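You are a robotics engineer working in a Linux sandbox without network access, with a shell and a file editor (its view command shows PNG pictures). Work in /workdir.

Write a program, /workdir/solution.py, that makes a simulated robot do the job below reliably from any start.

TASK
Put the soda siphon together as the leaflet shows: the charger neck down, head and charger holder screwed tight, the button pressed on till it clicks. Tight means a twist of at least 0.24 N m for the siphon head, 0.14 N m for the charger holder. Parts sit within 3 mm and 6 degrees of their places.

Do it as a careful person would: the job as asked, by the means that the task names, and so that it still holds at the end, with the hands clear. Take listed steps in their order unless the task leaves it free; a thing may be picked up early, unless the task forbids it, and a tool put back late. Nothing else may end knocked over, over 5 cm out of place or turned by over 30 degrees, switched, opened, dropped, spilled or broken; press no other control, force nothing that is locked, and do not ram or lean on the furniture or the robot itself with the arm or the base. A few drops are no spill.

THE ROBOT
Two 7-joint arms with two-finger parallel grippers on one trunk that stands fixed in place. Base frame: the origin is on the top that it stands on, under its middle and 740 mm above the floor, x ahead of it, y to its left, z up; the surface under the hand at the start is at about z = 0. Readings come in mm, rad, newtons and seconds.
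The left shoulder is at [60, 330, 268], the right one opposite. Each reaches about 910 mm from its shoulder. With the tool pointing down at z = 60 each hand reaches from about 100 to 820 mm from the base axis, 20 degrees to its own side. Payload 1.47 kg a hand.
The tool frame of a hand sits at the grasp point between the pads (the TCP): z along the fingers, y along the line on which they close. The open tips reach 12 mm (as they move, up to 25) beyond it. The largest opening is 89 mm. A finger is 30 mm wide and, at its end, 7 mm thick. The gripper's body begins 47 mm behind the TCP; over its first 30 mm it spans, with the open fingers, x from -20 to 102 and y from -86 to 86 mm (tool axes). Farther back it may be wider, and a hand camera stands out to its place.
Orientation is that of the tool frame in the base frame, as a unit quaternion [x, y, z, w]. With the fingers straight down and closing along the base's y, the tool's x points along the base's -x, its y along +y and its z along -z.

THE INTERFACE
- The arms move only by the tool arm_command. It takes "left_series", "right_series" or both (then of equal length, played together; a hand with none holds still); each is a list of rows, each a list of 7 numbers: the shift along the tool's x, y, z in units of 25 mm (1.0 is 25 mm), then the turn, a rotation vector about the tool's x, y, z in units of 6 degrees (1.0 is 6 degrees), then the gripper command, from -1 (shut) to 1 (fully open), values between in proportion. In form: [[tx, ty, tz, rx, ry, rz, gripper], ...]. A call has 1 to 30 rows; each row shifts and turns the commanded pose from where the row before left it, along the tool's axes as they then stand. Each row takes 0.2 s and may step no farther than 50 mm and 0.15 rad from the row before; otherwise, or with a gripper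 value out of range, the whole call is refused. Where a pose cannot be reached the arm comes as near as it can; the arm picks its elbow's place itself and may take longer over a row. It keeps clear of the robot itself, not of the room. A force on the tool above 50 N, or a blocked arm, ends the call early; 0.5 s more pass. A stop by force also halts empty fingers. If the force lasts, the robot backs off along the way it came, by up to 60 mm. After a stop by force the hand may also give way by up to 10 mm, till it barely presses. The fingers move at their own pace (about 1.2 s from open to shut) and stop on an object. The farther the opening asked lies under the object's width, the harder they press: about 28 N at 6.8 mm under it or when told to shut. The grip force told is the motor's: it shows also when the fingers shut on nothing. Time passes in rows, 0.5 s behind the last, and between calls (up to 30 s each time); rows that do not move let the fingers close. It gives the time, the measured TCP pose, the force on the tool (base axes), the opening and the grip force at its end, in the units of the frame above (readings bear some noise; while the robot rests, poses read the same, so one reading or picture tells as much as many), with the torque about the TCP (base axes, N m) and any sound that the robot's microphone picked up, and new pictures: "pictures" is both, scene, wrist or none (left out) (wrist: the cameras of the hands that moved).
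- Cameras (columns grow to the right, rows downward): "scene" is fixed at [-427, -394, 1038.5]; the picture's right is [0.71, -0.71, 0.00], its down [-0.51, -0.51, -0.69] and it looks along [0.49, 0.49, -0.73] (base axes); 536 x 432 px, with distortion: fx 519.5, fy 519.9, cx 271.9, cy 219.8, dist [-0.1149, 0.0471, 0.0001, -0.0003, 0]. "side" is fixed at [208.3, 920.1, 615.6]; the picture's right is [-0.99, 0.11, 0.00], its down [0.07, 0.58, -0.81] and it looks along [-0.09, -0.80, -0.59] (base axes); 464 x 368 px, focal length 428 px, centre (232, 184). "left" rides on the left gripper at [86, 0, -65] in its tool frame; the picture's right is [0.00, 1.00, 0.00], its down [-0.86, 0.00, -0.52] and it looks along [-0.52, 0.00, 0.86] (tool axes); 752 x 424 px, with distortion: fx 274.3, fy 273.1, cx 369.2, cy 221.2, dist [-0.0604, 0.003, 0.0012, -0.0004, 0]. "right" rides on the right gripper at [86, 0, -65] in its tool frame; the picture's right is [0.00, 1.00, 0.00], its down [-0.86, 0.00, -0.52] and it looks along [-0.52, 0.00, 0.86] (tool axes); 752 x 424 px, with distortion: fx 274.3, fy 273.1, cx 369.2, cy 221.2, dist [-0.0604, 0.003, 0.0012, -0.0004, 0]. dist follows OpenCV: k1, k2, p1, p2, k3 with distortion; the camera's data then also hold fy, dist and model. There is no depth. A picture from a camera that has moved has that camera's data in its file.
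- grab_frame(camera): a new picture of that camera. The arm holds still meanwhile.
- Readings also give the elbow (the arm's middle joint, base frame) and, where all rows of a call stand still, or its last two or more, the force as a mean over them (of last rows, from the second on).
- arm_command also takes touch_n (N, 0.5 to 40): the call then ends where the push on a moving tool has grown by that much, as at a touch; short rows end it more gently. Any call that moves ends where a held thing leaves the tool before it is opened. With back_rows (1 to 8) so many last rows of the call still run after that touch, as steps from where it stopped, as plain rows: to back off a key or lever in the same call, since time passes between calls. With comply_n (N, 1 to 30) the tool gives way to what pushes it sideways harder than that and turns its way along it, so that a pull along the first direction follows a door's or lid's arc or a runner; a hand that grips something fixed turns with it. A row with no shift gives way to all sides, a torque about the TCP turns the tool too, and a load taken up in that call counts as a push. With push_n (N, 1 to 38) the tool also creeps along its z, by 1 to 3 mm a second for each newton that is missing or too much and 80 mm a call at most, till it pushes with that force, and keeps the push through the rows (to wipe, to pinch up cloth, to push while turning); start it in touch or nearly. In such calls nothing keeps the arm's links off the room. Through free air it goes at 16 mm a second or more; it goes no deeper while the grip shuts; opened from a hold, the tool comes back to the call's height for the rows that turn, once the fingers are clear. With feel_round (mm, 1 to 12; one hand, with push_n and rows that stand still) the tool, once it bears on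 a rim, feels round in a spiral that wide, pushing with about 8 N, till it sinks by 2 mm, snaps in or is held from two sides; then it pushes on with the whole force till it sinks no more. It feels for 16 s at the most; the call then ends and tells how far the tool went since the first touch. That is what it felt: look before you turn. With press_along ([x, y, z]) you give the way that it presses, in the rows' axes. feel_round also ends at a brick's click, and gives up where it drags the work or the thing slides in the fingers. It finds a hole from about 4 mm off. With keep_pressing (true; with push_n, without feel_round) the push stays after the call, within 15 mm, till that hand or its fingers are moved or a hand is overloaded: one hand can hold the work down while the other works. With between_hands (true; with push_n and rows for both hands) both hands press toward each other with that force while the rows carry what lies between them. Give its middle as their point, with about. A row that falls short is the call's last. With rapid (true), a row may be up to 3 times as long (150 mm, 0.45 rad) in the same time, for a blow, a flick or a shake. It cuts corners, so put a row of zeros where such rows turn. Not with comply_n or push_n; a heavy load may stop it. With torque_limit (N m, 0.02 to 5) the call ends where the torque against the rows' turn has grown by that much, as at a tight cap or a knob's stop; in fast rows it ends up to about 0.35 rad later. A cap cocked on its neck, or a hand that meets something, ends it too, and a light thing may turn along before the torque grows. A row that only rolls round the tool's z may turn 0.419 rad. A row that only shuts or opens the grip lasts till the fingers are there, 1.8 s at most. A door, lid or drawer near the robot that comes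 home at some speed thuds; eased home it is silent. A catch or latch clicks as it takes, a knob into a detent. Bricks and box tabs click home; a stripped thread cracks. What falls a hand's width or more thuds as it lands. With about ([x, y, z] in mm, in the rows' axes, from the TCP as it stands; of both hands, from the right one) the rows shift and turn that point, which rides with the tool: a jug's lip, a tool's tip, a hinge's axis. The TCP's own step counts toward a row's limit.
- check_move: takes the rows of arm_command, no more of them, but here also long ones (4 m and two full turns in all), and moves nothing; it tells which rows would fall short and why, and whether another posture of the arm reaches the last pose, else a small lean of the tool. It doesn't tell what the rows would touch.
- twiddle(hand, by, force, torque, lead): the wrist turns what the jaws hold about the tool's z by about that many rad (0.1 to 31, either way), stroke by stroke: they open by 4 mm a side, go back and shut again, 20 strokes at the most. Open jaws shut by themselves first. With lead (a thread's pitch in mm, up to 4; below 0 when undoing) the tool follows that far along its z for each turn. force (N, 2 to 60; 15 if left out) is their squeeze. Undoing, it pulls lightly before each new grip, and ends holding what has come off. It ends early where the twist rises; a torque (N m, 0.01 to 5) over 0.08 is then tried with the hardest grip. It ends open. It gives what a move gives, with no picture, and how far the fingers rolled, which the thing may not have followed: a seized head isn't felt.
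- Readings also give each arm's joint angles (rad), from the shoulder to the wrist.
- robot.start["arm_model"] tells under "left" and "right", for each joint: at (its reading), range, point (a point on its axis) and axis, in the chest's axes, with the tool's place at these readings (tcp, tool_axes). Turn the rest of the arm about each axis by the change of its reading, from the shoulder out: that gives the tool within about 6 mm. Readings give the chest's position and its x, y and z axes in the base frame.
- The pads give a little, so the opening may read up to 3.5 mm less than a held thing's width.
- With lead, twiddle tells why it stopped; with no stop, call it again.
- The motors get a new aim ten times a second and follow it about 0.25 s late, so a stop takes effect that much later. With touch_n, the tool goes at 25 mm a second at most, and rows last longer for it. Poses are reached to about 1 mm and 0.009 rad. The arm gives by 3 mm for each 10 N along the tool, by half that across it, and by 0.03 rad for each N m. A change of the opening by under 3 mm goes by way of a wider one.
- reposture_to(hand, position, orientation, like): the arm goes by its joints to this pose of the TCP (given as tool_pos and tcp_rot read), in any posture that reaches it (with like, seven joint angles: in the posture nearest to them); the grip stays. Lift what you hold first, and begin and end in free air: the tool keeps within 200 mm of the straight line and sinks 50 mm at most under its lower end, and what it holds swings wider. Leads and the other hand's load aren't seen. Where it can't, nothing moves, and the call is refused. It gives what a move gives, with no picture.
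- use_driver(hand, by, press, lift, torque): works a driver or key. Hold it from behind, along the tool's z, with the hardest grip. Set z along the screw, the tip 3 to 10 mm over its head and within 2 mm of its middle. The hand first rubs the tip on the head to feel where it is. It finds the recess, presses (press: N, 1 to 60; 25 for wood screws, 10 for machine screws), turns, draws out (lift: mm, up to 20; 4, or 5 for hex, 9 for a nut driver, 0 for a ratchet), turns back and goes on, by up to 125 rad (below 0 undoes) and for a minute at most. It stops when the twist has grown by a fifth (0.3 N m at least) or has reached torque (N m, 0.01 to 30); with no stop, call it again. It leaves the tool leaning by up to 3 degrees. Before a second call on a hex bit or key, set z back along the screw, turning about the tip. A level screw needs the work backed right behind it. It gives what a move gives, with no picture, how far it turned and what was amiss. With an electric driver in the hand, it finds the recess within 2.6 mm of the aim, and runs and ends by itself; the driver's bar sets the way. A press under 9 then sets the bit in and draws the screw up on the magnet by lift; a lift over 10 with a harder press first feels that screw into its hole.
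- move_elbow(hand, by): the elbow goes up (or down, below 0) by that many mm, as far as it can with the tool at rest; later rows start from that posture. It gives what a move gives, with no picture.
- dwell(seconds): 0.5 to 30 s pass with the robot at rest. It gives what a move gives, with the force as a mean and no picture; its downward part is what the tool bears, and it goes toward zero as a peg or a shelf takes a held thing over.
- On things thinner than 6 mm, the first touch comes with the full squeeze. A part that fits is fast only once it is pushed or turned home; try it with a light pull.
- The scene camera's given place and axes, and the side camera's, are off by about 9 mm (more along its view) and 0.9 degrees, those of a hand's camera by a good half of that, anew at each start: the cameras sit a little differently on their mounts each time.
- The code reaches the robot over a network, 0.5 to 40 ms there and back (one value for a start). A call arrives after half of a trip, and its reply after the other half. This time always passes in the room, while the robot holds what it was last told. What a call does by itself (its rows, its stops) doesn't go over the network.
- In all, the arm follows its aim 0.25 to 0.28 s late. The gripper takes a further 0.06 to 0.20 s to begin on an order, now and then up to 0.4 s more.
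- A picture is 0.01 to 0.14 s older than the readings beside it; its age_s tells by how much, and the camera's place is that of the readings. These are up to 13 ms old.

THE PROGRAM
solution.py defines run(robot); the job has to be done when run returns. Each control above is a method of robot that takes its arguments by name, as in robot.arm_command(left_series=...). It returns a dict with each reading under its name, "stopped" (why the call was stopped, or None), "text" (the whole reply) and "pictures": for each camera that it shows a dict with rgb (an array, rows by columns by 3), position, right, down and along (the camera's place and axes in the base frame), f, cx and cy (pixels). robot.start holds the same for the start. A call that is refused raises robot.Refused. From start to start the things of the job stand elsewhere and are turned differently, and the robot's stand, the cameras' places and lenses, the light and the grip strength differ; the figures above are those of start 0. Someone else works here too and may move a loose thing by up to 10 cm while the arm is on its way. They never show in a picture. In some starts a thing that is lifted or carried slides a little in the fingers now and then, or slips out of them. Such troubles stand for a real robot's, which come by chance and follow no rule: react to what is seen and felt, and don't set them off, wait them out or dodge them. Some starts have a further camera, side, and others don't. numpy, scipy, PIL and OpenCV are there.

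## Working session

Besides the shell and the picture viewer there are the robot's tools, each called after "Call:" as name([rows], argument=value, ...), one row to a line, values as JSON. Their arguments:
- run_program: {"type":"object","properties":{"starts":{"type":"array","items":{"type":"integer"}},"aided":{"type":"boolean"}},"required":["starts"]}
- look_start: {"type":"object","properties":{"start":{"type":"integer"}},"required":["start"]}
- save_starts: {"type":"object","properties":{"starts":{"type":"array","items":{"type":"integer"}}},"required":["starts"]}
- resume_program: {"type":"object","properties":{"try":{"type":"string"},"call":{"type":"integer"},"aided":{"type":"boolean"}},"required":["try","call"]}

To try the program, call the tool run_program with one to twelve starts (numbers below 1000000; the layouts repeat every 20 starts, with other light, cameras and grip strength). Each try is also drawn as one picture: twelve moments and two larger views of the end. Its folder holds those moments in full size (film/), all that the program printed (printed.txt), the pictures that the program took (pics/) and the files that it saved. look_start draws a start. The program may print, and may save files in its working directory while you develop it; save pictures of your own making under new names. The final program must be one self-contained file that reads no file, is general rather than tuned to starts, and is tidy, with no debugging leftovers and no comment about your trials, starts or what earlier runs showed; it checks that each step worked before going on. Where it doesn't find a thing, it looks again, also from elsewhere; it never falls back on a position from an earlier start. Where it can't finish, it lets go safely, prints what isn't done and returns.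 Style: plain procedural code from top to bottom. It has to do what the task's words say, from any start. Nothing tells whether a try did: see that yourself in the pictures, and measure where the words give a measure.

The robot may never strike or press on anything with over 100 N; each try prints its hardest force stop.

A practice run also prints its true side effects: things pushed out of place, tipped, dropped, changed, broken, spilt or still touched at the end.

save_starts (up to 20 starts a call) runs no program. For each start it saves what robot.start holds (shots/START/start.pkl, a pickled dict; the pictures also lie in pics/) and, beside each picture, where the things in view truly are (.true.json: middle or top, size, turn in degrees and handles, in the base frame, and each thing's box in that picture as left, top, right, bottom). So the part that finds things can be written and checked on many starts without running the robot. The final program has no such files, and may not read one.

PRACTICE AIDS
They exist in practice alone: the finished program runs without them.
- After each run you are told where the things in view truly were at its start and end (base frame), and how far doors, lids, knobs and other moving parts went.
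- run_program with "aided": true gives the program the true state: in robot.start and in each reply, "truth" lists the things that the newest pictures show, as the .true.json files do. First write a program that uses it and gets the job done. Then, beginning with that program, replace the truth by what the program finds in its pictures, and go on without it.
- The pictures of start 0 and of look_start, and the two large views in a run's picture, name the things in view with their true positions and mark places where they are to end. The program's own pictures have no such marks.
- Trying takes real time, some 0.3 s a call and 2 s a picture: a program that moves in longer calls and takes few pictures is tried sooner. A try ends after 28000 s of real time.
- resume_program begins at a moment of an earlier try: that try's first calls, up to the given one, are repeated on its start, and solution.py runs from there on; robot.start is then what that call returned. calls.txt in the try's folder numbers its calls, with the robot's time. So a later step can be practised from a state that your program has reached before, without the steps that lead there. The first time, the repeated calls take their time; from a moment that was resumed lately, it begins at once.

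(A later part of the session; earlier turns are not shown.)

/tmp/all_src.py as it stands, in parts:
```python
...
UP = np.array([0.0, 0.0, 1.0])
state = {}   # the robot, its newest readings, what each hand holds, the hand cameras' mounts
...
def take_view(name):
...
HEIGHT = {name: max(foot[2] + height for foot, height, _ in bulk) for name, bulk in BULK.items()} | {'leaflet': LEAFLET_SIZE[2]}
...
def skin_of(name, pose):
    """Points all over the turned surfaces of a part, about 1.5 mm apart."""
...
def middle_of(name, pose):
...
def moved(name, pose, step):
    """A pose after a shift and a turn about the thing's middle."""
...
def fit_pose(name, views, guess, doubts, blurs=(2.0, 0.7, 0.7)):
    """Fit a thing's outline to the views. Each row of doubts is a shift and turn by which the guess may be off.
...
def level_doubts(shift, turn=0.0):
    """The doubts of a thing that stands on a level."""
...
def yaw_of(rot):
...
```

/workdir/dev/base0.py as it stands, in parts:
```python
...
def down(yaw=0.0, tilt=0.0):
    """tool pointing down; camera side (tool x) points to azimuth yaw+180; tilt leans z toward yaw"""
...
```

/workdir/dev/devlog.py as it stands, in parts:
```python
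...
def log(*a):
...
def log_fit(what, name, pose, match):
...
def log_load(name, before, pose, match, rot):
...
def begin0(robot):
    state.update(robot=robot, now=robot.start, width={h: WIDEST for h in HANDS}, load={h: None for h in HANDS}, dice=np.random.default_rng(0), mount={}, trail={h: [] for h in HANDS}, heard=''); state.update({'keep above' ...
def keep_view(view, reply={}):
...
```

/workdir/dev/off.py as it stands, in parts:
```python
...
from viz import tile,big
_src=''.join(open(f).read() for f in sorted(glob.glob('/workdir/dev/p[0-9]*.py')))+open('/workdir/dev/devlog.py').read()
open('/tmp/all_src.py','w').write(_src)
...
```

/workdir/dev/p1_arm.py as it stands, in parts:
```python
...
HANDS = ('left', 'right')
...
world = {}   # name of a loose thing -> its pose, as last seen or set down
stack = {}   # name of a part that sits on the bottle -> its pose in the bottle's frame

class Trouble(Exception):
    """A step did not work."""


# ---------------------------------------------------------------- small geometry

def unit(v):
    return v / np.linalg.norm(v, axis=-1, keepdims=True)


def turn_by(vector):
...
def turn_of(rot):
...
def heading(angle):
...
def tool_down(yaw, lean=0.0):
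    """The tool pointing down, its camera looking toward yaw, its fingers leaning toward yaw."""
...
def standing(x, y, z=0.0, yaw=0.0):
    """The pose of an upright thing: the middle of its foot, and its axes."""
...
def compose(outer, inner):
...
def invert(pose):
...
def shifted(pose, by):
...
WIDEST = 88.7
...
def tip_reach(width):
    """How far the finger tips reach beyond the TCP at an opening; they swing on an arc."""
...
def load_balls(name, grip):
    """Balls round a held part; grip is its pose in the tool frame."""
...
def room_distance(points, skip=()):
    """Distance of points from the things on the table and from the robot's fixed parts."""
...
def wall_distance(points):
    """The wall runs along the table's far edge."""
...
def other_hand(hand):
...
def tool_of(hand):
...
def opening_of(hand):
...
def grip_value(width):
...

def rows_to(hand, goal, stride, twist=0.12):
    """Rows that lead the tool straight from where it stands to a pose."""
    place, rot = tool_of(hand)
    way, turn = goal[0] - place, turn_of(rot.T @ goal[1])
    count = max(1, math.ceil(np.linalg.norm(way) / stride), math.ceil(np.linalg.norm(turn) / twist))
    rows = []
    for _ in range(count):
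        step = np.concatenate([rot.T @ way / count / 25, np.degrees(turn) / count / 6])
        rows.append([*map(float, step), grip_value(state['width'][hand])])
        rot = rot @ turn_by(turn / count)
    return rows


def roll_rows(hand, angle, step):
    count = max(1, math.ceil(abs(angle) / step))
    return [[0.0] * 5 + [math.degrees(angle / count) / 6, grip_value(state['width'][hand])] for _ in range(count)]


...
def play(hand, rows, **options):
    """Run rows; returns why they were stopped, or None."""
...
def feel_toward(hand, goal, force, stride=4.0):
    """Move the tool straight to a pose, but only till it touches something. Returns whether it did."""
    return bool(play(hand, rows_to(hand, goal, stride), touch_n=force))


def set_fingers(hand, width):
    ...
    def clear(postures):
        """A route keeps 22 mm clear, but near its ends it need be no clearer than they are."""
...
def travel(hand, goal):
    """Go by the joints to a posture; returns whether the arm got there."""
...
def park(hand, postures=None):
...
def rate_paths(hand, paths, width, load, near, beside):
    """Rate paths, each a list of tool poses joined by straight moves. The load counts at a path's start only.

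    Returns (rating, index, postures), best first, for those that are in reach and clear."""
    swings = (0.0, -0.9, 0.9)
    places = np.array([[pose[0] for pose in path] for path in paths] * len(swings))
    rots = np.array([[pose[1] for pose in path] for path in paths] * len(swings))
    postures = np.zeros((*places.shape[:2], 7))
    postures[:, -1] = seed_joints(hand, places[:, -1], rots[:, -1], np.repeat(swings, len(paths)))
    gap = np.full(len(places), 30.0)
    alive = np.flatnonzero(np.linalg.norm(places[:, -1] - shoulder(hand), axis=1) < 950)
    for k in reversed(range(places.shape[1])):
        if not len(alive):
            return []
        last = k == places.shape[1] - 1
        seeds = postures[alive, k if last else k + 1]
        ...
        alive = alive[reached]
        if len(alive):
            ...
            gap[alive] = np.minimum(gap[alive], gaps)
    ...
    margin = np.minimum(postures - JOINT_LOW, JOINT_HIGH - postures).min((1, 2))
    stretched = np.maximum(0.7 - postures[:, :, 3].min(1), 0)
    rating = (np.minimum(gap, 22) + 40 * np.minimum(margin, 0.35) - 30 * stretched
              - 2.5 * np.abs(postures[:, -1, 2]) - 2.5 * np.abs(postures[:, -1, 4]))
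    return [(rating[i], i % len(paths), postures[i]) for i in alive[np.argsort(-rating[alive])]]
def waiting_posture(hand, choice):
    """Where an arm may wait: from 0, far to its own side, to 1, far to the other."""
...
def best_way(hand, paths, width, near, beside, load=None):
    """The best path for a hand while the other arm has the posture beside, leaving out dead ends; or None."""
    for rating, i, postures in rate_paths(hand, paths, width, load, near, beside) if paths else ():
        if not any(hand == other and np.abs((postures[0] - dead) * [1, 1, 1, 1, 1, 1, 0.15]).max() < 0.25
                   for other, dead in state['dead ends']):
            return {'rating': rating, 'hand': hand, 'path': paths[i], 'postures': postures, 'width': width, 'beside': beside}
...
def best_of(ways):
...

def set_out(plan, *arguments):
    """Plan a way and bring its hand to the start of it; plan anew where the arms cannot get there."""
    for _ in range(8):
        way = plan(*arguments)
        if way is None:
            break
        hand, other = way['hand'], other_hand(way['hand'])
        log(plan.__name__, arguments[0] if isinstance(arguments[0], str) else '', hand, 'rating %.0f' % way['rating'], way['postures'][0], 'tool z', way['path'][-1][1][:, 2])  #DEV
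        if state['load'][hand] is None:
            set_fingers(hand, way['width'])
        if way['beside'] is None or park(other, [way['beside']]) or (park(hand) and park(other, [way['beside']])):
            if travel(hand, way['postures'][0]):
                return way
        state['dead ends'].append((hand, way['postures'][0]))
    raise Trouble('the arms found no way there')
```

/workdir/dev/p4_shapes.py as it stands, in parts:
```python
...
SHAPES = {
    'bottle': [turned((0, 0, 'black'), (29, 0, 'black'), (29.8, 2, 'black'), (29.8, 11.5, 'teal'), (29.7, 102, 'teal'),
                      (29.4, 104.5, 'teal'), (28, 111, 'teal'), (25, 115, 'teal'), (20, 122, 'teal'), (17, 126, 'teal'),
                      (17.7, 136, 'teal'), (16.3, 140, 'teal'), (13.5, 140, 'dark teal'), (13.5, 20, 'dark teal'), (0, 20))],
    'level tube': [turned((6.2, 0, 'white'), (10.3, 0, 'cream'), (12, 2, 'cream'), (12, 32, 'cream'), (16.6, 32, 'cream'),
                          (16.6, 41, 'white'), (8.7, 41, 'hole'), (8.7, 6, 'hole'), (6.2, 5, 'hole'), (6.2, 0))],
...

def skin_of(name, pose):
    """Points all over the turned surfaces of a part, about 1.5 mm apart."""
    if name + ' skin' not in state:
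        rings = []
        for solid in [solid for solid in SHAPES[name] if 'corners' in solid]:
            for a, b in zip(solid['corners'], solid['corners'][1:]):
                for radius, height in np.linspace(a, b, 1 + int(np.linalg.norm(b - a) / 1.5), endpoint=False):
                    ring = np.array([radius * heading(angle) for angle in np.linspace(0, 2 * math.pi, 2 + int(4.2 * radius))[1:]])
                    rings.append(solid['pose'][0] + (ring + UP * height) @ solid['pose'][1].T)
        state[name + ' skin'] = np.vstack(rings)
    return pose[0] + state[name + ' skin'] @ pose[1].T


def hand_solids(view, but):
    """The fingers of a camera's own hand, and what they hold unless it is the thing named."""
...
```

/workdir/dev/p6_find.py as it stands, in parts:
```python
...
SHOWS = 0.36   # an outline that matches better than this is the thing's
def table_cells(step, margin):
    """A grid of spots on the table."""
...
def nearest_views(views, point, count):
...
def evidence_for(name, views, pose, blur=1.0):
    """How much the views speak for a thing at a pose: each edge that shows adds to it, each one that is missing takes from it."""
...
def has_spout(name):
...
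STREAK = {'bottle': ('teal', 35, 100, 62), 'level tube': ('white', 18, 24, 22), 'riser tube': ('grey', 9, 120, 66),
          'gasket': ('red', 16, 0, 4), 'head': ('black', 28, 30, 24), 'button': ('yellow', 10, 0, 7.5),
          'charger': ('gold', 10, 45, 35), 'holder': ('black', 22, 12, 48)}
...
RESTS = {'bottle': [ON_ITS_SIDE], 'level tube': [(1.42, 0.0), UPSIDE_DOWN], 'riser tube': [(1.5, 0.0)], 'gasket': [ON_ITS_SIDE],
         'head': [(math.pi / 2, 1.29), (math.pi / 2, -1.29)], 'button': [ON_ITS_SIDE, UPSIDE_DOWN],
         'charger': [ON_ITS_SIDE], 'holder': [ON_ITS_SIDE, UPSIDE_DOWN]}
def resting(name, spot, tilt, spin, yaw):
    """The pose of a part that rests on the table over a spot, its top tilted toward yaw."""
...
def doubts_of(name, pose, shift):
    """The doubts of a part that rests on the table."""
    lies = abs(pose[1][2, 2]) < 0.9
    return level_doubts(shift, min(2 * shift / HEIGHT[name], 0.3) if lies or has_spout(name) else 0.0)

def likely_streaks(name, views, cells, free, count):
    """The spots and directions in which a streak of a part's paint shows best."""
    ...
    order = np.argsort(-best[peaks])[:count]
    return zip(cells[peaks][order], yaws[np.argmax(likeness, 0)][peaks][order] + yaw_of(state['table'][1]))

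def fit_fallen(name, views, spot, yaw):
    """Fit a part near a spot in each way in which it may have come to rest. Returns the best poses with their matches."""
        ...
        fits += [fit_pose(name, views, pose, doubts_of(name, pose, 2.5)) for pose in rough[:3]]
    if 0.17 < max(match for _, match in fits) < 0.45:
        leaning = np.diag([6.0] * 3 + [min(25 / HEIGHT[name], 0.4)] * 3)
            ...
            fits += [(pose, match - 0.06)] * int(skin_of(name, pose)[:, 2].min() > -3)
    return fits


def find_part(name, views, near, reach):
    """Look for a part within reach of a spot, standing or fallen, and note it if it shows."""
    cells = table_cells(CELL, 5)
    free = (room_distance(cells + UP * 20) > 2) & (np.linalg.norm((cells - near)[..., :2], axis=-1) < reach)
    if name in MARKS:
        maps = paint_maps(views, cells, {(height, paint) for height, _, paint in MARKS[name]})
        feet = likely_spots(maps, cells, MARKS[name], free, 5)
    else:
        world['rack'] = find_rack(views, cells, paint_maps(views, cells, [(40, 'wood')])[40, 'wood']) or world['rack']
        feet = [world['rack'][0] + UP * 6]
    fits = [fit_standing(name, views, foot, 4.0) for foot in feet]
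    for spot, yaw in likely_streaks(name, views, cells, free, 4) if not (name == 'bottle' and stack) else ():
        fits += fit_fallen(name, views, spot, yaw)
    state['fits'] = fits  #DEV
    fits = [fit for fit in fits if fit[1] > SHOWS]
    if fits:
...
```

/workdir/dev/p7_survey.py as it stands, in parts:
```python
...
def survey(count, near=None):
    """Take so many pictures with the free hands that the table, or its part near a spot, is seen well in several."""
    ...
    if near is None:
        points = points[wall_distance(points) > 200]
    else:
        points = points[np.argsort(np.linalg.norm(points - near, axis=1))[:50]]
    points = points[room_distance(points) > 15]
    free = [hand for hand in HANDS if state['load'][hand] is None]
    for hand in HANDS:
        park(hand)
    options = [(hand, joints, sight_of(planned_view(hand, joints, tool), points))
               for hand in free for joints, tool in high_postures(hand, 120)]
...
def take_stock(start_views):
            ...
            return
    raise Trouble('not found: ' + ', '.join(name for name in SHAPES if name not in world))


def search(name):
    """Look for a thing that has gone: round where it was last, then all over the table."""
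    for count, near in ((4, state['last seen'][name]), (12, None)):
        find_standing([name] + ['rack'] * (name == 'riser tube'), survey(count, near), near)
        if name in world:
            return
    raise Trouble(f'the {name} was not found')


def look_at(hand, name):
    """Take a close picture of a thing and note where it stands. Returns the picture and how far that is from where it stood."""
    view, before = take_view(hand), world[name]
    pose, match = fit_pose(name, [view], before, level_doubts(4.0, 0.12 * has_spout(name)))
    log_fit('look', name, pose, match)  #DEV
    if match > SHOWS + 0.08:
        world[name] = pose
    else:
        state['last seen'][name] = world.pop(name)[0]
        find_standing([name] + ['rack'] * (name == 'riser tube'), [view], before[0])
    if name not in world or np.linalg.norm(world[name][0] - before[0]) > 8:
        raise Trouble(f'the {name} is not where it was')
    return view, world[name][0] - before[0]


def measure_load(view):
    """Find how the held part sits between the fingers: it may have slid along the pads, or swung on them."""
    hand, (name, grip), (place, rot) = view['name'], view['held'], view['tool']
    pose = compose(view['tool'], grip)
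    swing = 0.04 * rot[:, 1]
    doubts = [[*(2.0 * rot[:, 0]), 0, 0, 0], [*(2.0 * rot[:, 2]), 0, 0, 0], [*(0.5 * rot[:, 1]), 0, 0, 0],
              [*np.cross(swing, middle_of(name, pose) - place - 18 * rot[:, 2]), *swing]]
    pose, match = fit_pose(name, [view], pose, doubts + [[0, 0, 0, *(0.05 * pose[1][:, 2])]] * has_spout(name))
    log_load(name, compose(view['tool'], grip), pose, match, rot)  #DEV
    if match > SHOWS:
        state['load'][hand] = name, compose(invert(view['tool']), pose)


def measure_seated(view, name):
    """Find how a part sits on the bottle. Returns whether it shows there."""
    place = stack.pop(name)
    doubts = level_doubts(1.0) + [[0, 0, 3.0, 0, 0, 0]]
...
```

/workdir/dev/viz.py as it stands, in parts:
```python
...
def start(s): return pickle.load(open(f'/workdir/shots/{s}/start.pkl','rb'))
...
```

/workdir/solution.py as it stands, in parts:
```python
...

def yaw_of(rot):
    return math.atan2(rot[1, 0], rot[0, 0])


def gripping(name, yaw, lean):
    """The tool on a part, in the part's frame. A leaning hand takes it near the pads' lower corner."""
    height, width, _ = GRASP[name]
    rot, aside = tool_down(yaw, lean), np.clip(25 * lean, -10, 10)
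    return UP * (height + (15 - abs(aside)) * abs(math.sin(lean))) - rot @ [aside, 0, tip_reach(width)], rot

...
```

View /workdir/v/a.png

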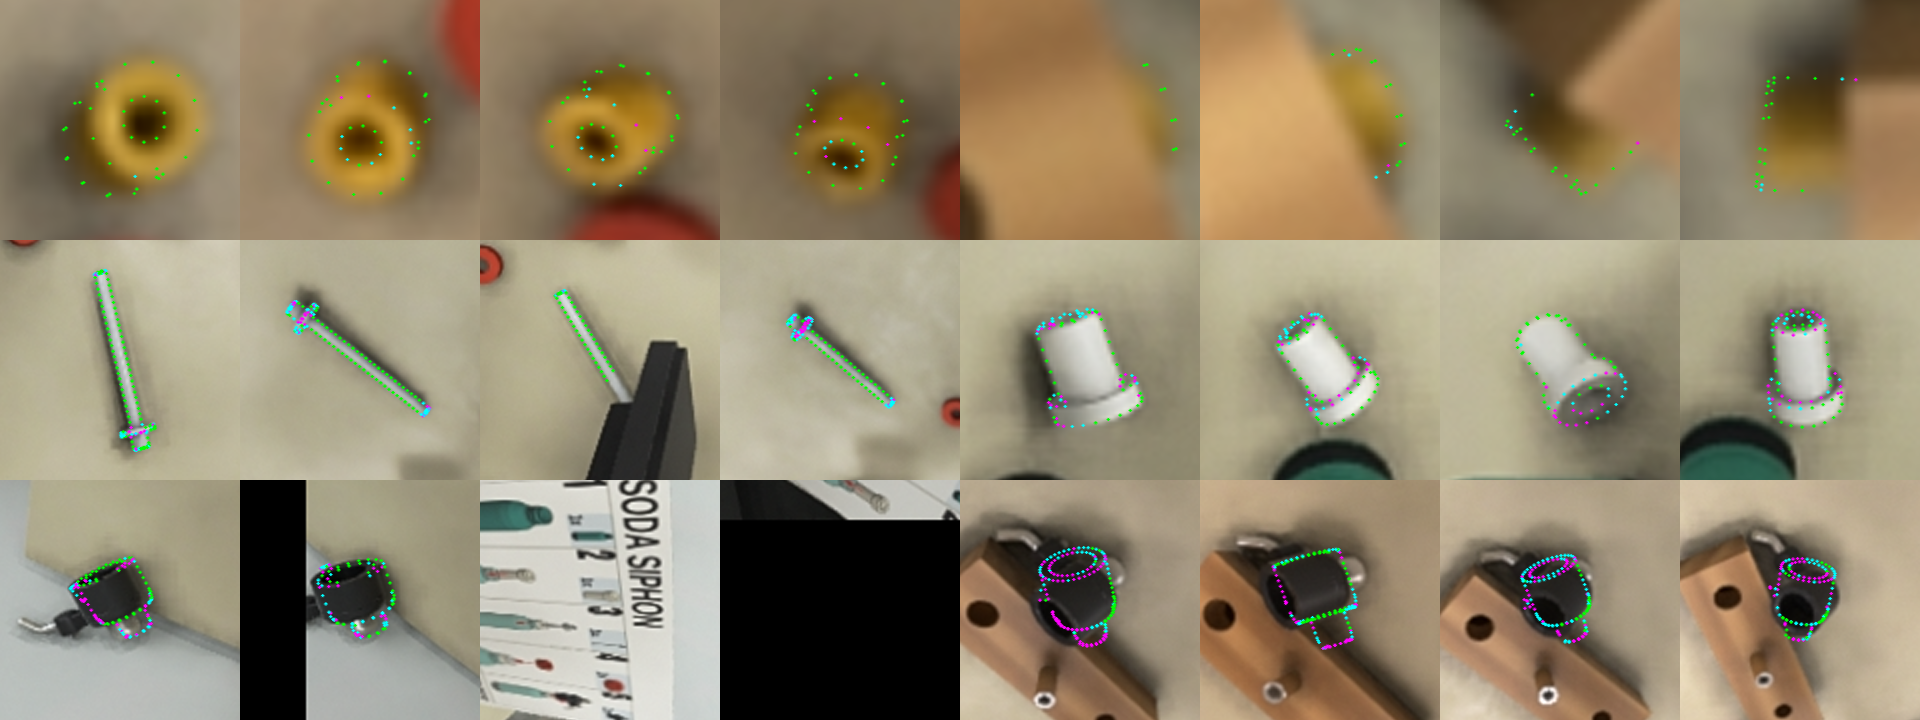

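```bash
cd /workdir/dev; python - <<'E'
s=open('p6_find.py').read()
a=s.index("    if 0.17 < max(match"); b=s.index("def find_part")
s=s[:a]+'''    return fits


def fit_leaning(name, views, spot):
    """Fit a part near a spot that leans on something, at whatever angle."""
    views, dice = nearest_views(views, spot + UP * STREAK[name][1], 4), state['dice']
    doubts = np.diag([6.0] * 3 + [min(20 / HEIGHT[name], 0.3)] * 3)
    poses = [resting(name, spot, math.acos(dice.uniform(-1, 1)), *dice.uniform(0, 2 * math.pi, 2)) for _ in range(300)]
    for count, scale, blurs in ((25, 1.0, (3.0,)), (8, 0.7, (2.0, 1.4)), (3, 0.4, (1.4, 0.7, 0.7))):
        poses.sort(key=lambda pose: -evidence_for(name, views[:3], pose, blurs[0]))
        fits = [fit_pose(name, views, pose, scale * doubts, blurs) for pose in poses[:count]]
        poses = [pose for pose, _ in fits]
    return [fit for fit in fits if skin_of(name, fit[0])[:, 2].min() > -3]


'''+s[b:]
s=s.replace('''    for spot, yaw in likely_streaks(name, views, cells, free, 4) if not (name == 'bottle' and stack) else ():
        fits += fit_fallen(name, views, spot, yaw)
''','''    streaks = [] if name == 'bottle' and stack else likely_streaks(name, views, cells, free, 4)
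    for spot, yaw in streaks:
        fits += fit_fallen(name, views, spot, yaw)
    for spot, _ in streaks[:2]:
        if all(match < SHOWS + 0.04 for _, match in fits):
            fits += fit_leaning(name, views, spot)
''').replace("    return zip(cells[peaks][order], yaws[np.argmax(likeness, 0)][peaks][order] + yaw_of(state['table'][1]))","    return list(zip(cells[peaks][order], yaws[np.argmax(likeness, 0)][peaks][order] + yaw_of(state['table'][1])))")
open('p6_find.py','w').write(s)
E
sed -i "s/for i,name in \[.*\]:/for i,name in [(0,'head'),(5,'head')]:/" /tmp/t46.py; time python /tmp/t46.py
```

```text
True head [(43, (0.46), [0.8, 0.7, 0.1]), (43, (0.46), [0.8, 0.6, -0.1]), (42, (0.45), [0.7, 0.7, 0.1]), (28, (0.39), [0.8, 0.6, 0.0]), (22, (0.32), [0.7, 0.8, 0.0])] [-13.88   9.14  10.55]
True head [(78, (0.39), [-0.1, -0.5, -0.9]), (22, (0.25), [-0.9, -0.5, 0.0]), (18, (0.22), [0.2, -1.0, 0.0]), (16, (0.22), [-0.9, 0.5, 0.0]), (14, (0.22), [-0.8, 0.5, 0.0])] [-0.73 -0.02  0.47]
real	1m29.204s
user	1m33.041s
sys	0m0.762s
```

View /workdir/v/a.png

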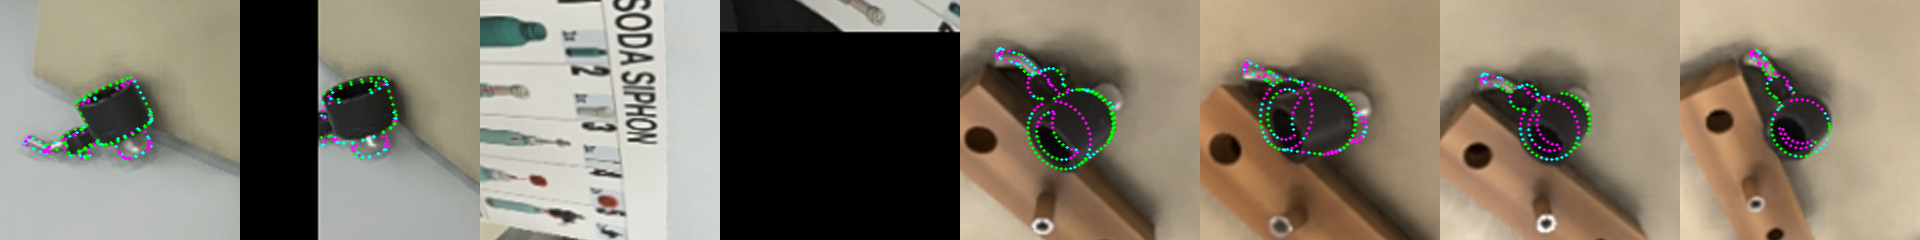

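```bash
cd /workdir/dev; mkdir -p old5; cp p*.py old5/; python - <<'E'
s=open('p1_arm.py').read()
s=s.replace('''class Trouble(Exception):
    """A step did not work."""
''','''class Trouble(Exception):
    """A step did not work, but may be tried again."""


class Stuck(Exception):
    """The job cannot go on."""
''')
s=s.replace('''def unit(v):''','''def yaw_of(rot):
    return math.atan2(rot[1, 0], rot[0, 0])


def tilt_of(rot):
    return math.acos(np.clip(rot[2, 2], -1, 1))


def unit(v):''')
a=s.index('def rows_to('); b=s.index('def roll_rows')
s=s[:a]+'''def rows_to(hand, goal, stride, twist=0.12, start=None):
    """Rows that lead the tool straight to a pose, from where it stands or from another start."""
    place, rot = start or tool_of(hand)
    way, turn = goal[0] - place, turn_of(rot.T @ goal[1])
    count = max(1, math.ceil(np.linalg.norm(way) / stride), math.ceil(np.linalg.norm(turn) / twist))
    rows = []
    for _ in range(count):
        step = np.concatenate([rot.T @ way / count / 25, np.degrees(turn) / count / 6])
        rows.append([*map(float, step), grip_value(state['width'][hand])])
        rot = rot @ turn_by(turn / count)
    return rows


def in_reach(hand, path):
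    """Whether the robot itself says that it can follow a path from where the tool stands."""
    rows = [row for start, goal in zip([None] + path[1:], path[1:]) for row in rows_to(hand, goal, 25.0, 0.5, start)]
    text = state['robot'].check_move(**{hand + '_series': rows[:30]})['text'] if rows else ''
    if 'fall short' in text: log('  check_move:', text[:200])  #DEV
    return 'fall short' not in text


'''+s[b:]
s=s.replace('''    return bool(play(hand, rows_to(hand, goal, stride), touch_n=force))
''','''    touched = bool(play(hand, rows_to(hand, goal, stride), touch_n=force))
    if not touched and np.linalg.norm(tool_of(hand)[0] - goal[0]) > 5:
        raise Trouble(f'the {hand} hand fell short')
    return touched
''')
s=s.replace('''    stretched = np.maximum(0.7 - postures[:, :, 3].min(1), 0)
    rating = (np.minimum(gap, 22) + 40 * np.minimum(margin, 0.35) - 30 * stretched
''','''    stretched, cramped = np.maximum(0.7 - postures[:, :, 3].min(1), 0), postures[:, :, 3].max(1) > 2.94
    rating = (np.minimum(gap, 22) + 40 * np.minimum(margin, 0.35) - 30 * stretched - 6 * cramped
''')
a=s.index('def set_out(')
s=s[:a]+'''def set_out(plan, *arguments):
    """Plan a way and bring its hand to the start of it; plan anew where the arms cannot get there."""
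    for _ in range(8):
        way = plan(*arguments)
        if way is None:
            break
        hand, other = way['hand'], other_hand(way['hand'])
        log(plan.__name__, *[a for a in arguments[:1] if isinstance(a, str)], hand, 'rating %.0f' % way['rating'], way['postures'][0], 'tool z', way['path'][-1][1][:, 2])  #DEV
        state['dead ends'].append((hand, way['postures'][0]))
        if state['load'][hand] is None:
            set_fingers(hand, way['width'])
        if way['beside'] is None or park(other, [way['beside']]) or (park(hand) and park(other, [way['beside']])):
            if travel(hand, way['postures'][0]) and in_reach(hand, way['path']):
                return way
    state['dead ends'].clear()
    raise Trouble('the arms found no way there')
'''
s=s.replace("while the other arm has the posture beside, leaving out dead ends; or None.","while the other arm has the posture beside, leaving out those tried in vain; or None.")
s=s.replace("state['dead ends']","state['tried']").replace("for other, dead in","for other, tried in").replace("(postures[0] - dead)","(postures[0] - tried)")
open('p1_arm.py','w').write(s)

s=open('p4_shapes.py').read()
a=s.index('def skin_of'); b=s.index('def hand_solids')
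s=s[:a]+'''def skin_of(name, pose):
    """Points all over the round body of a part, about 1.5 mm apart."""
    if name + ' skin' not in state:
        corners = SHAPES[name][0]['corners']
        rings = np.vstack([np.linspace(a, b, 1 + int(np.linalg.norm(b - a) / 1.5), endpoint=False) for a, b in zip(corners, corners[1:])])
        state[name + ' skin'] = np.array([radius * heading(angle) + UP * height for radius, height in rings
                                          for angle in np.linspace(0, 2 * math.pi, 2 + int(4.2 * radius))[1:]])
    return pose[0] + state[name + ' skin'] @ pose[1].T


'''+s[b:]
open('p4_shapes.py','w').write(s)

s=open('p6_find.py').read()
s=s.replace('''def find_part(name, views, near, reach):''','''def find_part(name, views, near, reach, least=SHOWS):''').replace("if fit[1] > SHOWS]","if fit[1] > least]")
s=s.replace("    for spot, _ in streaks[:2]:","    for spot, _ in streaks[:2] if len(views) > 1 else ():")
s=s.replace("    lies = abs(pose[1][2, 2]) < 0.9\n    return level_doubts(shift, min(2 * shift / HEIGHT[name], 0.3) if lies or has_spout(name) else 0.0)",
"    turns = abs(pose[1][2, 2]) < 0.98 or has_spout(name)\n    return level_doubts(shift, min(2 * shift / min(HEIGHT[name], 70), 0.3) * turns)")
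open('p6_find.py','w').write(s)

s=open('p7_survey.py').read()
s=s.replace('''    for hand in HANDS:
        park(hand)
    options''','''    for hand in HANDS if near is None else free:
        park(hand)
    options''')
s=s.replace("points = points[np.argsort(np.linalg.norm(points - near, axis=1))[:50]]","points = points[np.argsort(np.linalg.norm(points - near, axis=1))[:110]]")
s=s.replace("        points = points[wall_distance(points) > 200]\n","        points = points[wall_distance(points) > (200 if state['keep above'] else 0)]\n")
s=s.replace("    raise Trouble('not found: '","    raise Stuck('not found: '")
a=s.index('def search(')
s=s[:a]+'''def search(name):
    """Look for a thing that has gone: round where it was last, then all over the table."""
    spot, views = state['last seen'][name], []
    for count, near, reach, least in ((5, spot, 260, SHOWS), (12, None, 2000, SHOWS), (10, None, 2000, SHOWS - 0.07)):
        views += survey(count, near)
        find_part(name, views, spot, reach, least)
        if name in world:
            return
    raise Stuck(f'the {name} is nowhere to be seen')


def look_at(hand, name):
    """Take a close picture of a thing and note how it stands. Returns the picture, and the move from how it stood to that."""
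    view, before = take_view(hand), world[name]
    pose, match = fit_pose(name, [view], before, doubts_of(name, before, 4.0))
    log_fit('look', name, pose, match)  #DEV
    if match > SHOWS - 0.06 * (tilt_of(before[1]) > 0.2):
        world[name] = pose
    else:
        state['last seen'][name] = world.pop(name)[0]
        find_part(name, [view], before[0], 130, SHOWS + 0.1)
    if name not in world or np.linalg.norm(middle_of(name, world[name]) - middle_of(name, before)) > 8 or match < SHOWS - 0.06:
        raise Trouble(f'the {name} is not where it was')
    return view, compose(pose, invert(before))


def fit_widely(name, view, guess, doubts, wider):
    """Fit a part close to a guess, or so many times farther off if it clearly matches better there."""
    close, far = [fit_pose(name, [view], guess, np.array(doubts) * np.reshape(scale, (-1, 1))) for scale in (1.0, wider)]
    return far if far[1] > close[1] + 0.06 else close


def measure_load(view):
    """Find how the held part sits between the fingers: it may have slid along the pads, or swung on them."""
    hand, (name, grip), (place, rot) = view['name'], view['held'], view['tool']
    pose = compose(view['tool'], grip)
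    swing = 0.04 * rot[:, 1]
    doubts = [[*(2.0 * rot[:, 0]), 0, 0, 0], [*(2.0 * rot[:, 2]), 0, 0, 0], [*(0.8 * rot[:, 1]), 0, 0, 0],
              [*np.cross(swing, middle_of(name, pose) - place - 18 * rot[:, 2]), *swing], [0, 0, 0, *(0.05 * pose[1][:, 2])]]
    count = 4 + has_spout(name)
    pose, match = fit_widely(name, view, pose, doubts[:count], [3.0, 3.0, 1.0, 3.0, 2.0][:count])
    if name == 'button':
        end_over_end = moved(name, pose, np.concatenate([np.zeros(3), math.pi * rot[:, 1]]))
        pose = end_over_end if evidence_for(name, [view], end_over_end) > evidence_for(name, [view], pose) + 6 else pose
    log_load(name, compose(view['tool'], grip), pose, match, rot)  #DEV
    if match > 0.25:
        state['load'][hand] = name, compose(invert(view['tool']), pose)
'''
open('p7_survey.py','w').write(s)
s=open('devlog.py').read()
s=s.replace("'dead ends': []","'tried': []")
open('devlog.py','w').write(s)
E
cat > p8_plan.py <<'E'


# ---------------------------------------------------------------- the parts' measures, and plans for handling them

ORDER = ('level tube', 'riser tube', 'gasket', 'head', 'button', 'charger', 'holder')

# how near to a part's foot the fingers may come, and its width there
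GRASP = {'bottle': (124, 35), 'level tube': (32, 32), 'riser tube': (124, 12), 'gasket': (1, 31),
         'head': (50, 26), 'button': (3, 19), 'charger': (30, 18), 'holder': (38, 36)}
PLAY = 19.0   # by so much the fingers open wider than a part

# in the bottle's frame: where a part's foot comes to rest, its height at the first touch, and how much higher it may be let go
SEAT = {'level tube': ((0, 0, 108), 140, 14), 'riser tube': ((0, 0, 29), 149, 10), 'gasket': ((0, 0, 152), 165, 5),
        'head': ((0, 0, 137.2), 165, 4), 'button': ((41, 0, 174), 183, 2), 'charger': ((0, 0, 174), 198, 6),
        'holder': ((0, 0, 186), 238, 6)}

# height of a screwed part's foot when tight, and of the finger tips over it; the twist that it is given, and the least that will do
THREAD = {'head': (128, 50, 0.40, 0.29), 'holder': (174, 42, 0.25, 0.18)}
PITCH = 3.0
SPOUT_ROOM = 1.1   # the angle that the spout keeps from the hand that holds the bottle

YAWS = np.arange(18) * math.pi / 9
GOOD = 20.0        # the rating of a way that needs no better one


def gripping(name, yaw, lean):
    """The tool on an upright part, in the part's frame. A leaning hand takes it near the pads' lower corner."""
    height, width = GRASP[name]
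    rot, aside = tool_down(yaw, lean), np.clip(25 * lean, -10, 10)
    return UP * (height + (15 - abs(aside)) * abs(math.sin(lean))) - rot @ [aside, 0, tip_reach(width)], rot


def pad_corners(tips, rot):
    return tips[..., None, :] + np.array([[-15, 0, 0], [15, 0, 0], [-15, 0, -30], [15, 0, -30]]) @ rot.T


def pinch(name, rot, floor):
    """Where a tool with these axes best takes a part, however it lies, with its pads no nearer to the part's foot than floor.

    Returns the tool's pose and the part's width there, or None."""
    pose = world[name]
    middle = middle_of(name, pose)
    skin = ((skin_of(name, pose) - middle) @ rot).astype(np.float32)
    low, high = skin.min(0), skin.max(0)
    tips = np.mgrid[low[0] - 12:high[0] + 12:2, 0:1, low[2] + 3:high[2] + 20:1.5].reshape(3, -1).T.astype(np.float32)
    corners = pad_corners(middle + tips @ rot.T, rot)
    tips = tips[((corners[..., 2] > 1.5) & ((corners - pose[0]) @ pose[1][:, 2] > floor)).all(1)]
    if not len(tips):
        return None
    outside = np.maximum(np.abs(skin[:, 0] - tips[:, :1]), np.abs(skin[:, 2] - tips[:, 2:] + 15)) - 15
    sides = [side * skin[:, 1] for side in (-1, 1)]
    reaches = [np.where(outside < 1, side, -99).max(1) for side in sides]
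    bearing = np.minimum(*[(np.clip(-outside / 4, 0, 1) * (side > reach[:, None] - 0.5)).sum(1) for side, reach in zip(sides, reaches)])
    best = np.argmax(np.minimum(bearing, 30) - 0.2 * np.linalg.norm(tips - [0, 0, 12], axis=1))
    width = float(reaches[0][best] + reaches[1][best])
    if bearing[best] < 4 or width > WIDEST - 12:
        return None
    return (middle + rot @ (tips[best] + [0, (reaches[1][best] - reaches[0][best]) / 2, -tip_reach(width)]), rot), width


def lean_in(grip):
    """The lean that the hand has when the part in it is upright; above 0 the camera is on the lower side."""
    return math.atan2(-grip[1][0, 2], -grip[1][2, 2])


def fit_to_seat(name, grip, width):
    """Whether a part that is held like this can be put on its seat."""
    corners = (pad_corners(UP * tip_reach(width), np.eye(3)) - grip[0]) @ grip[1][:, 2]
    return abs(grip[1][1, 2]) < 0.1 and -1.65 < lean_in(grip) < 1.35 and corners.min() > GRASP[name][0] - 5


def grips_on(name, lean, anyhow):
    """Groups of tool poses that take a part for its seat, or else anyhow; each with the part's width."""
    pose = world[name]
    if tilt_of(pose[1]) < 0.1 and not anyhow:
        return [([compose(pose, gripping(name, yaw, lean)) for yaw in YAWS], GRASP[name][1])]
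    yaws = math.atan2(pose[1][1, 2], pose[1][0, 2]) + np.arange(4) * math.pi / 2 if abs(pose[1][2, 2]) < 0.98 else YAWS
    rots = [rot for rot in (tool_down(yaw, lean) for yaw in yaws) if anyhow or rot[:, 2] @ pose[1][:, 2] < 0.1]
    grips = filter(None, (pinch(name, rot, -999 if anyhow else GRASP[name][0] - 1) for rot in rots))
    return [([tool], width) for tool, width in grips if anyhow or fit_to_seat(name, compose(invert(tool), pose), width)]


def lifts_clear(name, offsets):
    """Whether a part touches nothing when it is taken from its place by way of these offsets."""
    balls = load_balls(name, world[name])
    along = np.vstack([np.linspace(a, b, 5) for a, b in zip(offsets, offsets[1:])])
    skip = (name, 'bottle' if world[name][0][2] > 20 else 'rack' if name == 'riser tube' else name)
    gaps = (room_distance(balls[:, :3] + along[:, None], skip) - balls[:, 3]).min(1)
    return gaps.min() > min(gaps[-1] - 1, 3)


def grasp_paths(name, tools):
    """Paths from hovering to gripping: from above, or sidelong to a part that stands under something."""
    above = np.outer((130 if name == 'riser tube' and tilt_of(world[name][1]) < 0.1 else 70, 42, 0), UP)
    paths = [[shifted(tool, by) for by in above] for tool in tools] if lifts_clear(name, above) else []
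    for tool in tools if abs(tools[0][1][2, 2]) < 0.98 else ():
        back = -unit(tool[1][:, 2] * [1, 1, 0])
        sidelong = [80 * back + 45 * UP, 50 * back + 6 * UP, 4 * UP, 0 * UP]
        if not lifts_clear(name, above) and lifts_clear(name, sidelong):
            paths.append([shifted(tool, by) for by in sidelong])
    return paths


def seat_of(name):
    """Where a part's foot is to rest, and the height from which on it may touch. The bottle's seat is its site on the table."""
    if name == 'bottle':
        return state['site'], 4.0
    return compose(world['bottle'], standing(*SEAT[name][0]))[0], SEAT[name][1]


def plan_placing(name, hand, grip, waits=(0.0, 0.5, 1.0)):
    """The way of a held part to its seat: by a spot from which the camera sees past it to the seat, then straight down."""
    foot, touch = seat_of(name)
    camera, angle = np.array([86.0, 0.0, -65.0]), 0.3 - 0.2 * lean_in(grip)
    paths = []
    for yaw in YAWS:
        seated = compose(standing(*foot, yaw), invert(grip))
        over, rot = shifted(seated, UP * (touch + 25 - foot[2])), seated[1]
        ray = rot @ [-math.sin(angle), 0.0, math.cos(angle)]
        far = max((over[0] + rot @ camera - UP * touch)[2] / -ray[2], 125.0)
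        paths.append([(foot * [1, 1, 0] + UP * touch - far * ray - rot @ camera, rot), over, seated])
    for wait in waits:
        way = best_way(hand, paths, GRASP[name][1] + PLAY, ('bottle',) * (name != 'bottle'),
                       waiting_posture(other_hand(hand), wait), (name, grip))
        if way:
            return way
    return None


def laying(name, grip, width):
    """The hand's lean, and its height, at which a held part best comes to stand or lie on the table; and how far amiss that is."""
    options = []
    for lean in np.arange(-0.95, 0.46, 0.05):
        rot = tool_down(0.0, lean)
        pose = compose((np.zeros(3), rot), grip)
        balls = load_balls(name, pose)
        height = -min(skin_of(name, pose)[:, 2].min(), (balls[:, 2] - balls[:, 3]).min() + 5)
        fall = max(1.5 - height - pad_corners(rot[:, 2] * tip_reach(width), rot)[:, 2].min(), 0)
        tilt = tilt_of(pose[1])
        amiss = 0.2 + abs(tilt - RESTS[name][0][0]) if tilt > 0.3 or name in ('riser tube', 'charger') else 4 * tilt
        options.append((amiss + 0.04 * fall + 0.05 * abs(lean), lean, height + fall))
    return min(options)


def plan_grasp(name, anyhow=False, waits=(0.0, 0.5, 1.0)):
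    """The way to take a part, with the hand as upright as may be, such that it can be put on its seat, or else laid down better."""
    best, grips = None, {}
    price = 12 if tilt_of(world[name][1]) < 0.1 else 0
    for wait in waits:
        for leans in ((0.0,), (0.25, -0.25), (0.5, -0.5), (0.8, -0.8), (1.05, -1.05)):
            for lean in leans:
                grips[lean] = grips.get(lean) or grips_on(name, lean, anyhow)
                for tools, width in grips[lean]:
                    paths = grasp_paths(name, tools)
                    for hand in HANDS:
                        way = best_way(hand, paths, min(width + PLAY, WIDEST), (name,), waiting_posture(other_hand(hand), wait))
                        if way and (best is None or way['rating'] - price * abs(lean) > best['rating']):
                            rating = min(way['rating'], onward_rating(name, way, width, anyhow)) - price * abs(lean)
                            best = best_of([best, rating > -40 and dict(way, rating=rating, part=width)])
            if best and price and best['rating'] > GOOD - price * abs(leans[0]) - 4:
                return best
        if best and best['rating'] > 6:
            break
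    return best


def onward_rating(name, way, width, anyhow):
    """How well a part that was taken this way can be brought on. A hand that lies flat at the seat sees and aims less well."""
    grip = compose(invert(way['path'][-1]), world[name])
    if anyhow:
        amiss = laying(name, grip, width)[0]
        return GOOD + 10 - 25 * amiss if amiss < 0.9 else -99
    pose = world.pop(name)
    onward = plan_placing(name, way['hand'], grip, (0.0,))
    world[name] = pose
    return onward['rating'] + 5 - 12 * max(abs(lean_in(grip)) - 1.05, 0) if onward else -99


def plan_fetching(name):
    return plan_grasp(name) or plan_grasp(name, anyhow=True)


def free_sites(count, skip=()):
    """Free spots on the table, those that both arms reach best first, and not too close to each other."""
    spots = table_cells(20, 90).reshape(-1, 3)
    room = np.minimum(room_distance(spots + UP * 30, skip), room_distance(spots + UP * 200, skip) - 20)
    room = np.minimum(room, wall_distance(spots) - 60)
    worth = np.minimum(room, 130) - 0.3 * np.linalg.norm(spots - [260, 0, 0], axis=1) - 1e3 * (room < 55)
    sites = []
    for spot in spots[np.argsort(-worth)[:300]]:
        if all(np.linalg.norm(spot - site) > 60 for site in sites):
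            sites.append(spot)
    return sites[:count]


def plan_laying(hand):
    """The way to put the held part down on a free spot, if possible such that it can then be taken for its seat."""
    name, grip = state['load'][hand]
    _, lean, height = laying(name, grip, opening_of(hand))
    ways = []
    for site in free_sites(4):
        for yaw in YAWS[::2]:
            rot = tool_down(yaw, lean)
            tool = site - middle_of(name, compose((np.zeros(3), rot), grip)) * [1, 1, 0] + UP * height, rot
            path = [shifted(tool, UP * up) for up in (70, 14, 0)]
            ways.append(best_way(hand, [path], min(opening_of(hand) + PLAY, WIDEST), (), waiting_posture(other_hand(hand), 0.0), (name, grip)))
    ways = sorted(filter(None, ways), key=lambda way: -min(way['rating'], GOOD))
    for way in ways[:12] if 'bottle' in world else ():
        place, rot = compose(way['path'][-1], grip)
        lying = resting(name, middle_of(name, (place, rot)), *RESTS[name][0], math.atan2(rot[1, 2], rot[0, 2]))
        world[name] = lying if tilt_of(rot) > 0.3 else standing(*place[:2], 0.0, yaw_of(rot))
        onward = plan_grasp(name, waits=(0.0,))
        del world[name]
        if onward and onward['rating'] > 8:
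            return way
    return ways[0] if ways else None


def plan_looking():
    """The way for a free hand to a spot from which its camera looks down on the siphon."""
    top = world['bottle'][0] + UP * max([140] + [place[2] + HEIGHT[name] for name, (place, _) in stack.items()])
    rots = [tool_down(yaw, lean) for yaw in YAWS for lean in (0.0, -0.4)]
    paths = [[(top - rot @ [30, 0, 85], rot)] for rot in rots]
    return best_of(best_way(hand, paths, 60.0, (), waiting_posture(other_hand(hand), 0.0)) for hand in HANDS if not state['load'][hand])


def turning_pose(name, yaw, foot_height):
    """The tool straight on a part that is being screwed on."""
    return world['bottle'][0] + UP * (foot_height + THREAD[name][1] + tip_reach(GRASP[name][1])), tool_down(yaw)


def plan_turning(name, hand):
    """The way to screw a part on from above, in strokes as long as there is room for."""
    best = None
    for stroke in (5.4, 3.6, 1.8):
        paths = [[turning_pose(name, yaw, stack[name][0][2] + 50)]
                 + [turning_pose(name, yaw - angle, THREAD[name][0] + 4) for angle in np.arange(0, stroke + 0.1, 0.9)] for yaw in YAWS]
        way = best_way(hand, paths, GRASP[name][1] + PLAY, ('bottle',), waiting_posture(other_hand(hand), 0.0))
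        best = best_of([best, way and dict(way, stroke=stroke, rating=way['rating'] - 2 * (5.4 - stroke))])
        if best and best['rating'] > GOOD - 5:
            break
    return best


def plan_hold(hand, beside, spout=None):
    """The way for a hand to hold the bottle from the side, away from the spout if its direction is given."""
    paths = []
    for yaw in np.arange(24) * math.pi / 12:
        if spout is None or math.cos(spout - 0.35 - (yaw + math.pi)) < math.cos(SPOUT_ROOM + 0.35):
            paths += [[(world['bottle'][0] + UP * (92 + up) - (8 + back) * heading(yaw), tool_down(yaw, math.pi / 2 - 0.4))
                       for back, up in ((90, 40), (45, 8), (0, 0))]]
    parts = dict(stack)
    stack.clear()
    way = best_way(hand, paths, WIDEST, ('bottle',), beside)
    stack.update(parts)
    return way and dict(way, beside=None)


def plan_screwing(name):
    """The way to screw a part on with that hand which best leaves the other one room to hold the bottle."""
    ways = []
    for hand in HANDS:
        way = plan_turning(name, hand)
        if way:
            hold = plan_hold(other_hand(hand), way['postures'][1])
            ways.append(dict(way, hold=hold, rating=min(way['rating'], hold['rating'] + 5) if hold else way['rating'] - 30))
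    return best_of(ways)


def site_rating(site, to_beat):
    """Go through the rest of the job in thought with the bottle at a site; returns the rating of its hardest step."""
    things, parts, rating = dict(world), dict(stack), np.inf
    world['bottle'] = site, world['bottle'][1]
    for name in ORDER:
        if name in world and tilt_of(world[name][1]) < 0.1:
            way = plan_grasp(name, waits=(0.0,))
            rating = min(rating, way['rating'] if way else 0.0)
            state.setdefault('site log', []).append((name, way and (way['hand'], round(way['rating']))))  #DEV
        world.pop(name, None)
        stack.setdefault(name, standing(*SEAT[name][0]))
        if name in THREAD and name not in state['tight']:
            way = plan_screwing(name)
            rating = min(rating, way['rating'] if way else -50.0)
            state['site log'].append(way and (way['hand'], round(way['rating'])))  #DEV
        if rating <= to_beat:
            break
    stack.clear()
    stack.update(parts)
    world.update(things)
    return rating


def choose_site():
    """Leave the bottle where it is if the job can be done there; otherwise find it a better site."""
    state['site log'] = []  #DEV
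    state['site'], rating = None, site_rating(world['bottle'][0], -np.inf) + 6
    for site in free_sites(5, ('bottle',)):
        if rating > GOOD - 4:
            break
        if (better := site_rating(site, rating)) > rating:
            state['site'], rating = site, better
    log('site', state['site'], rating, state['site log'][:9])  #DEV
E
```

```text
(no output)
```

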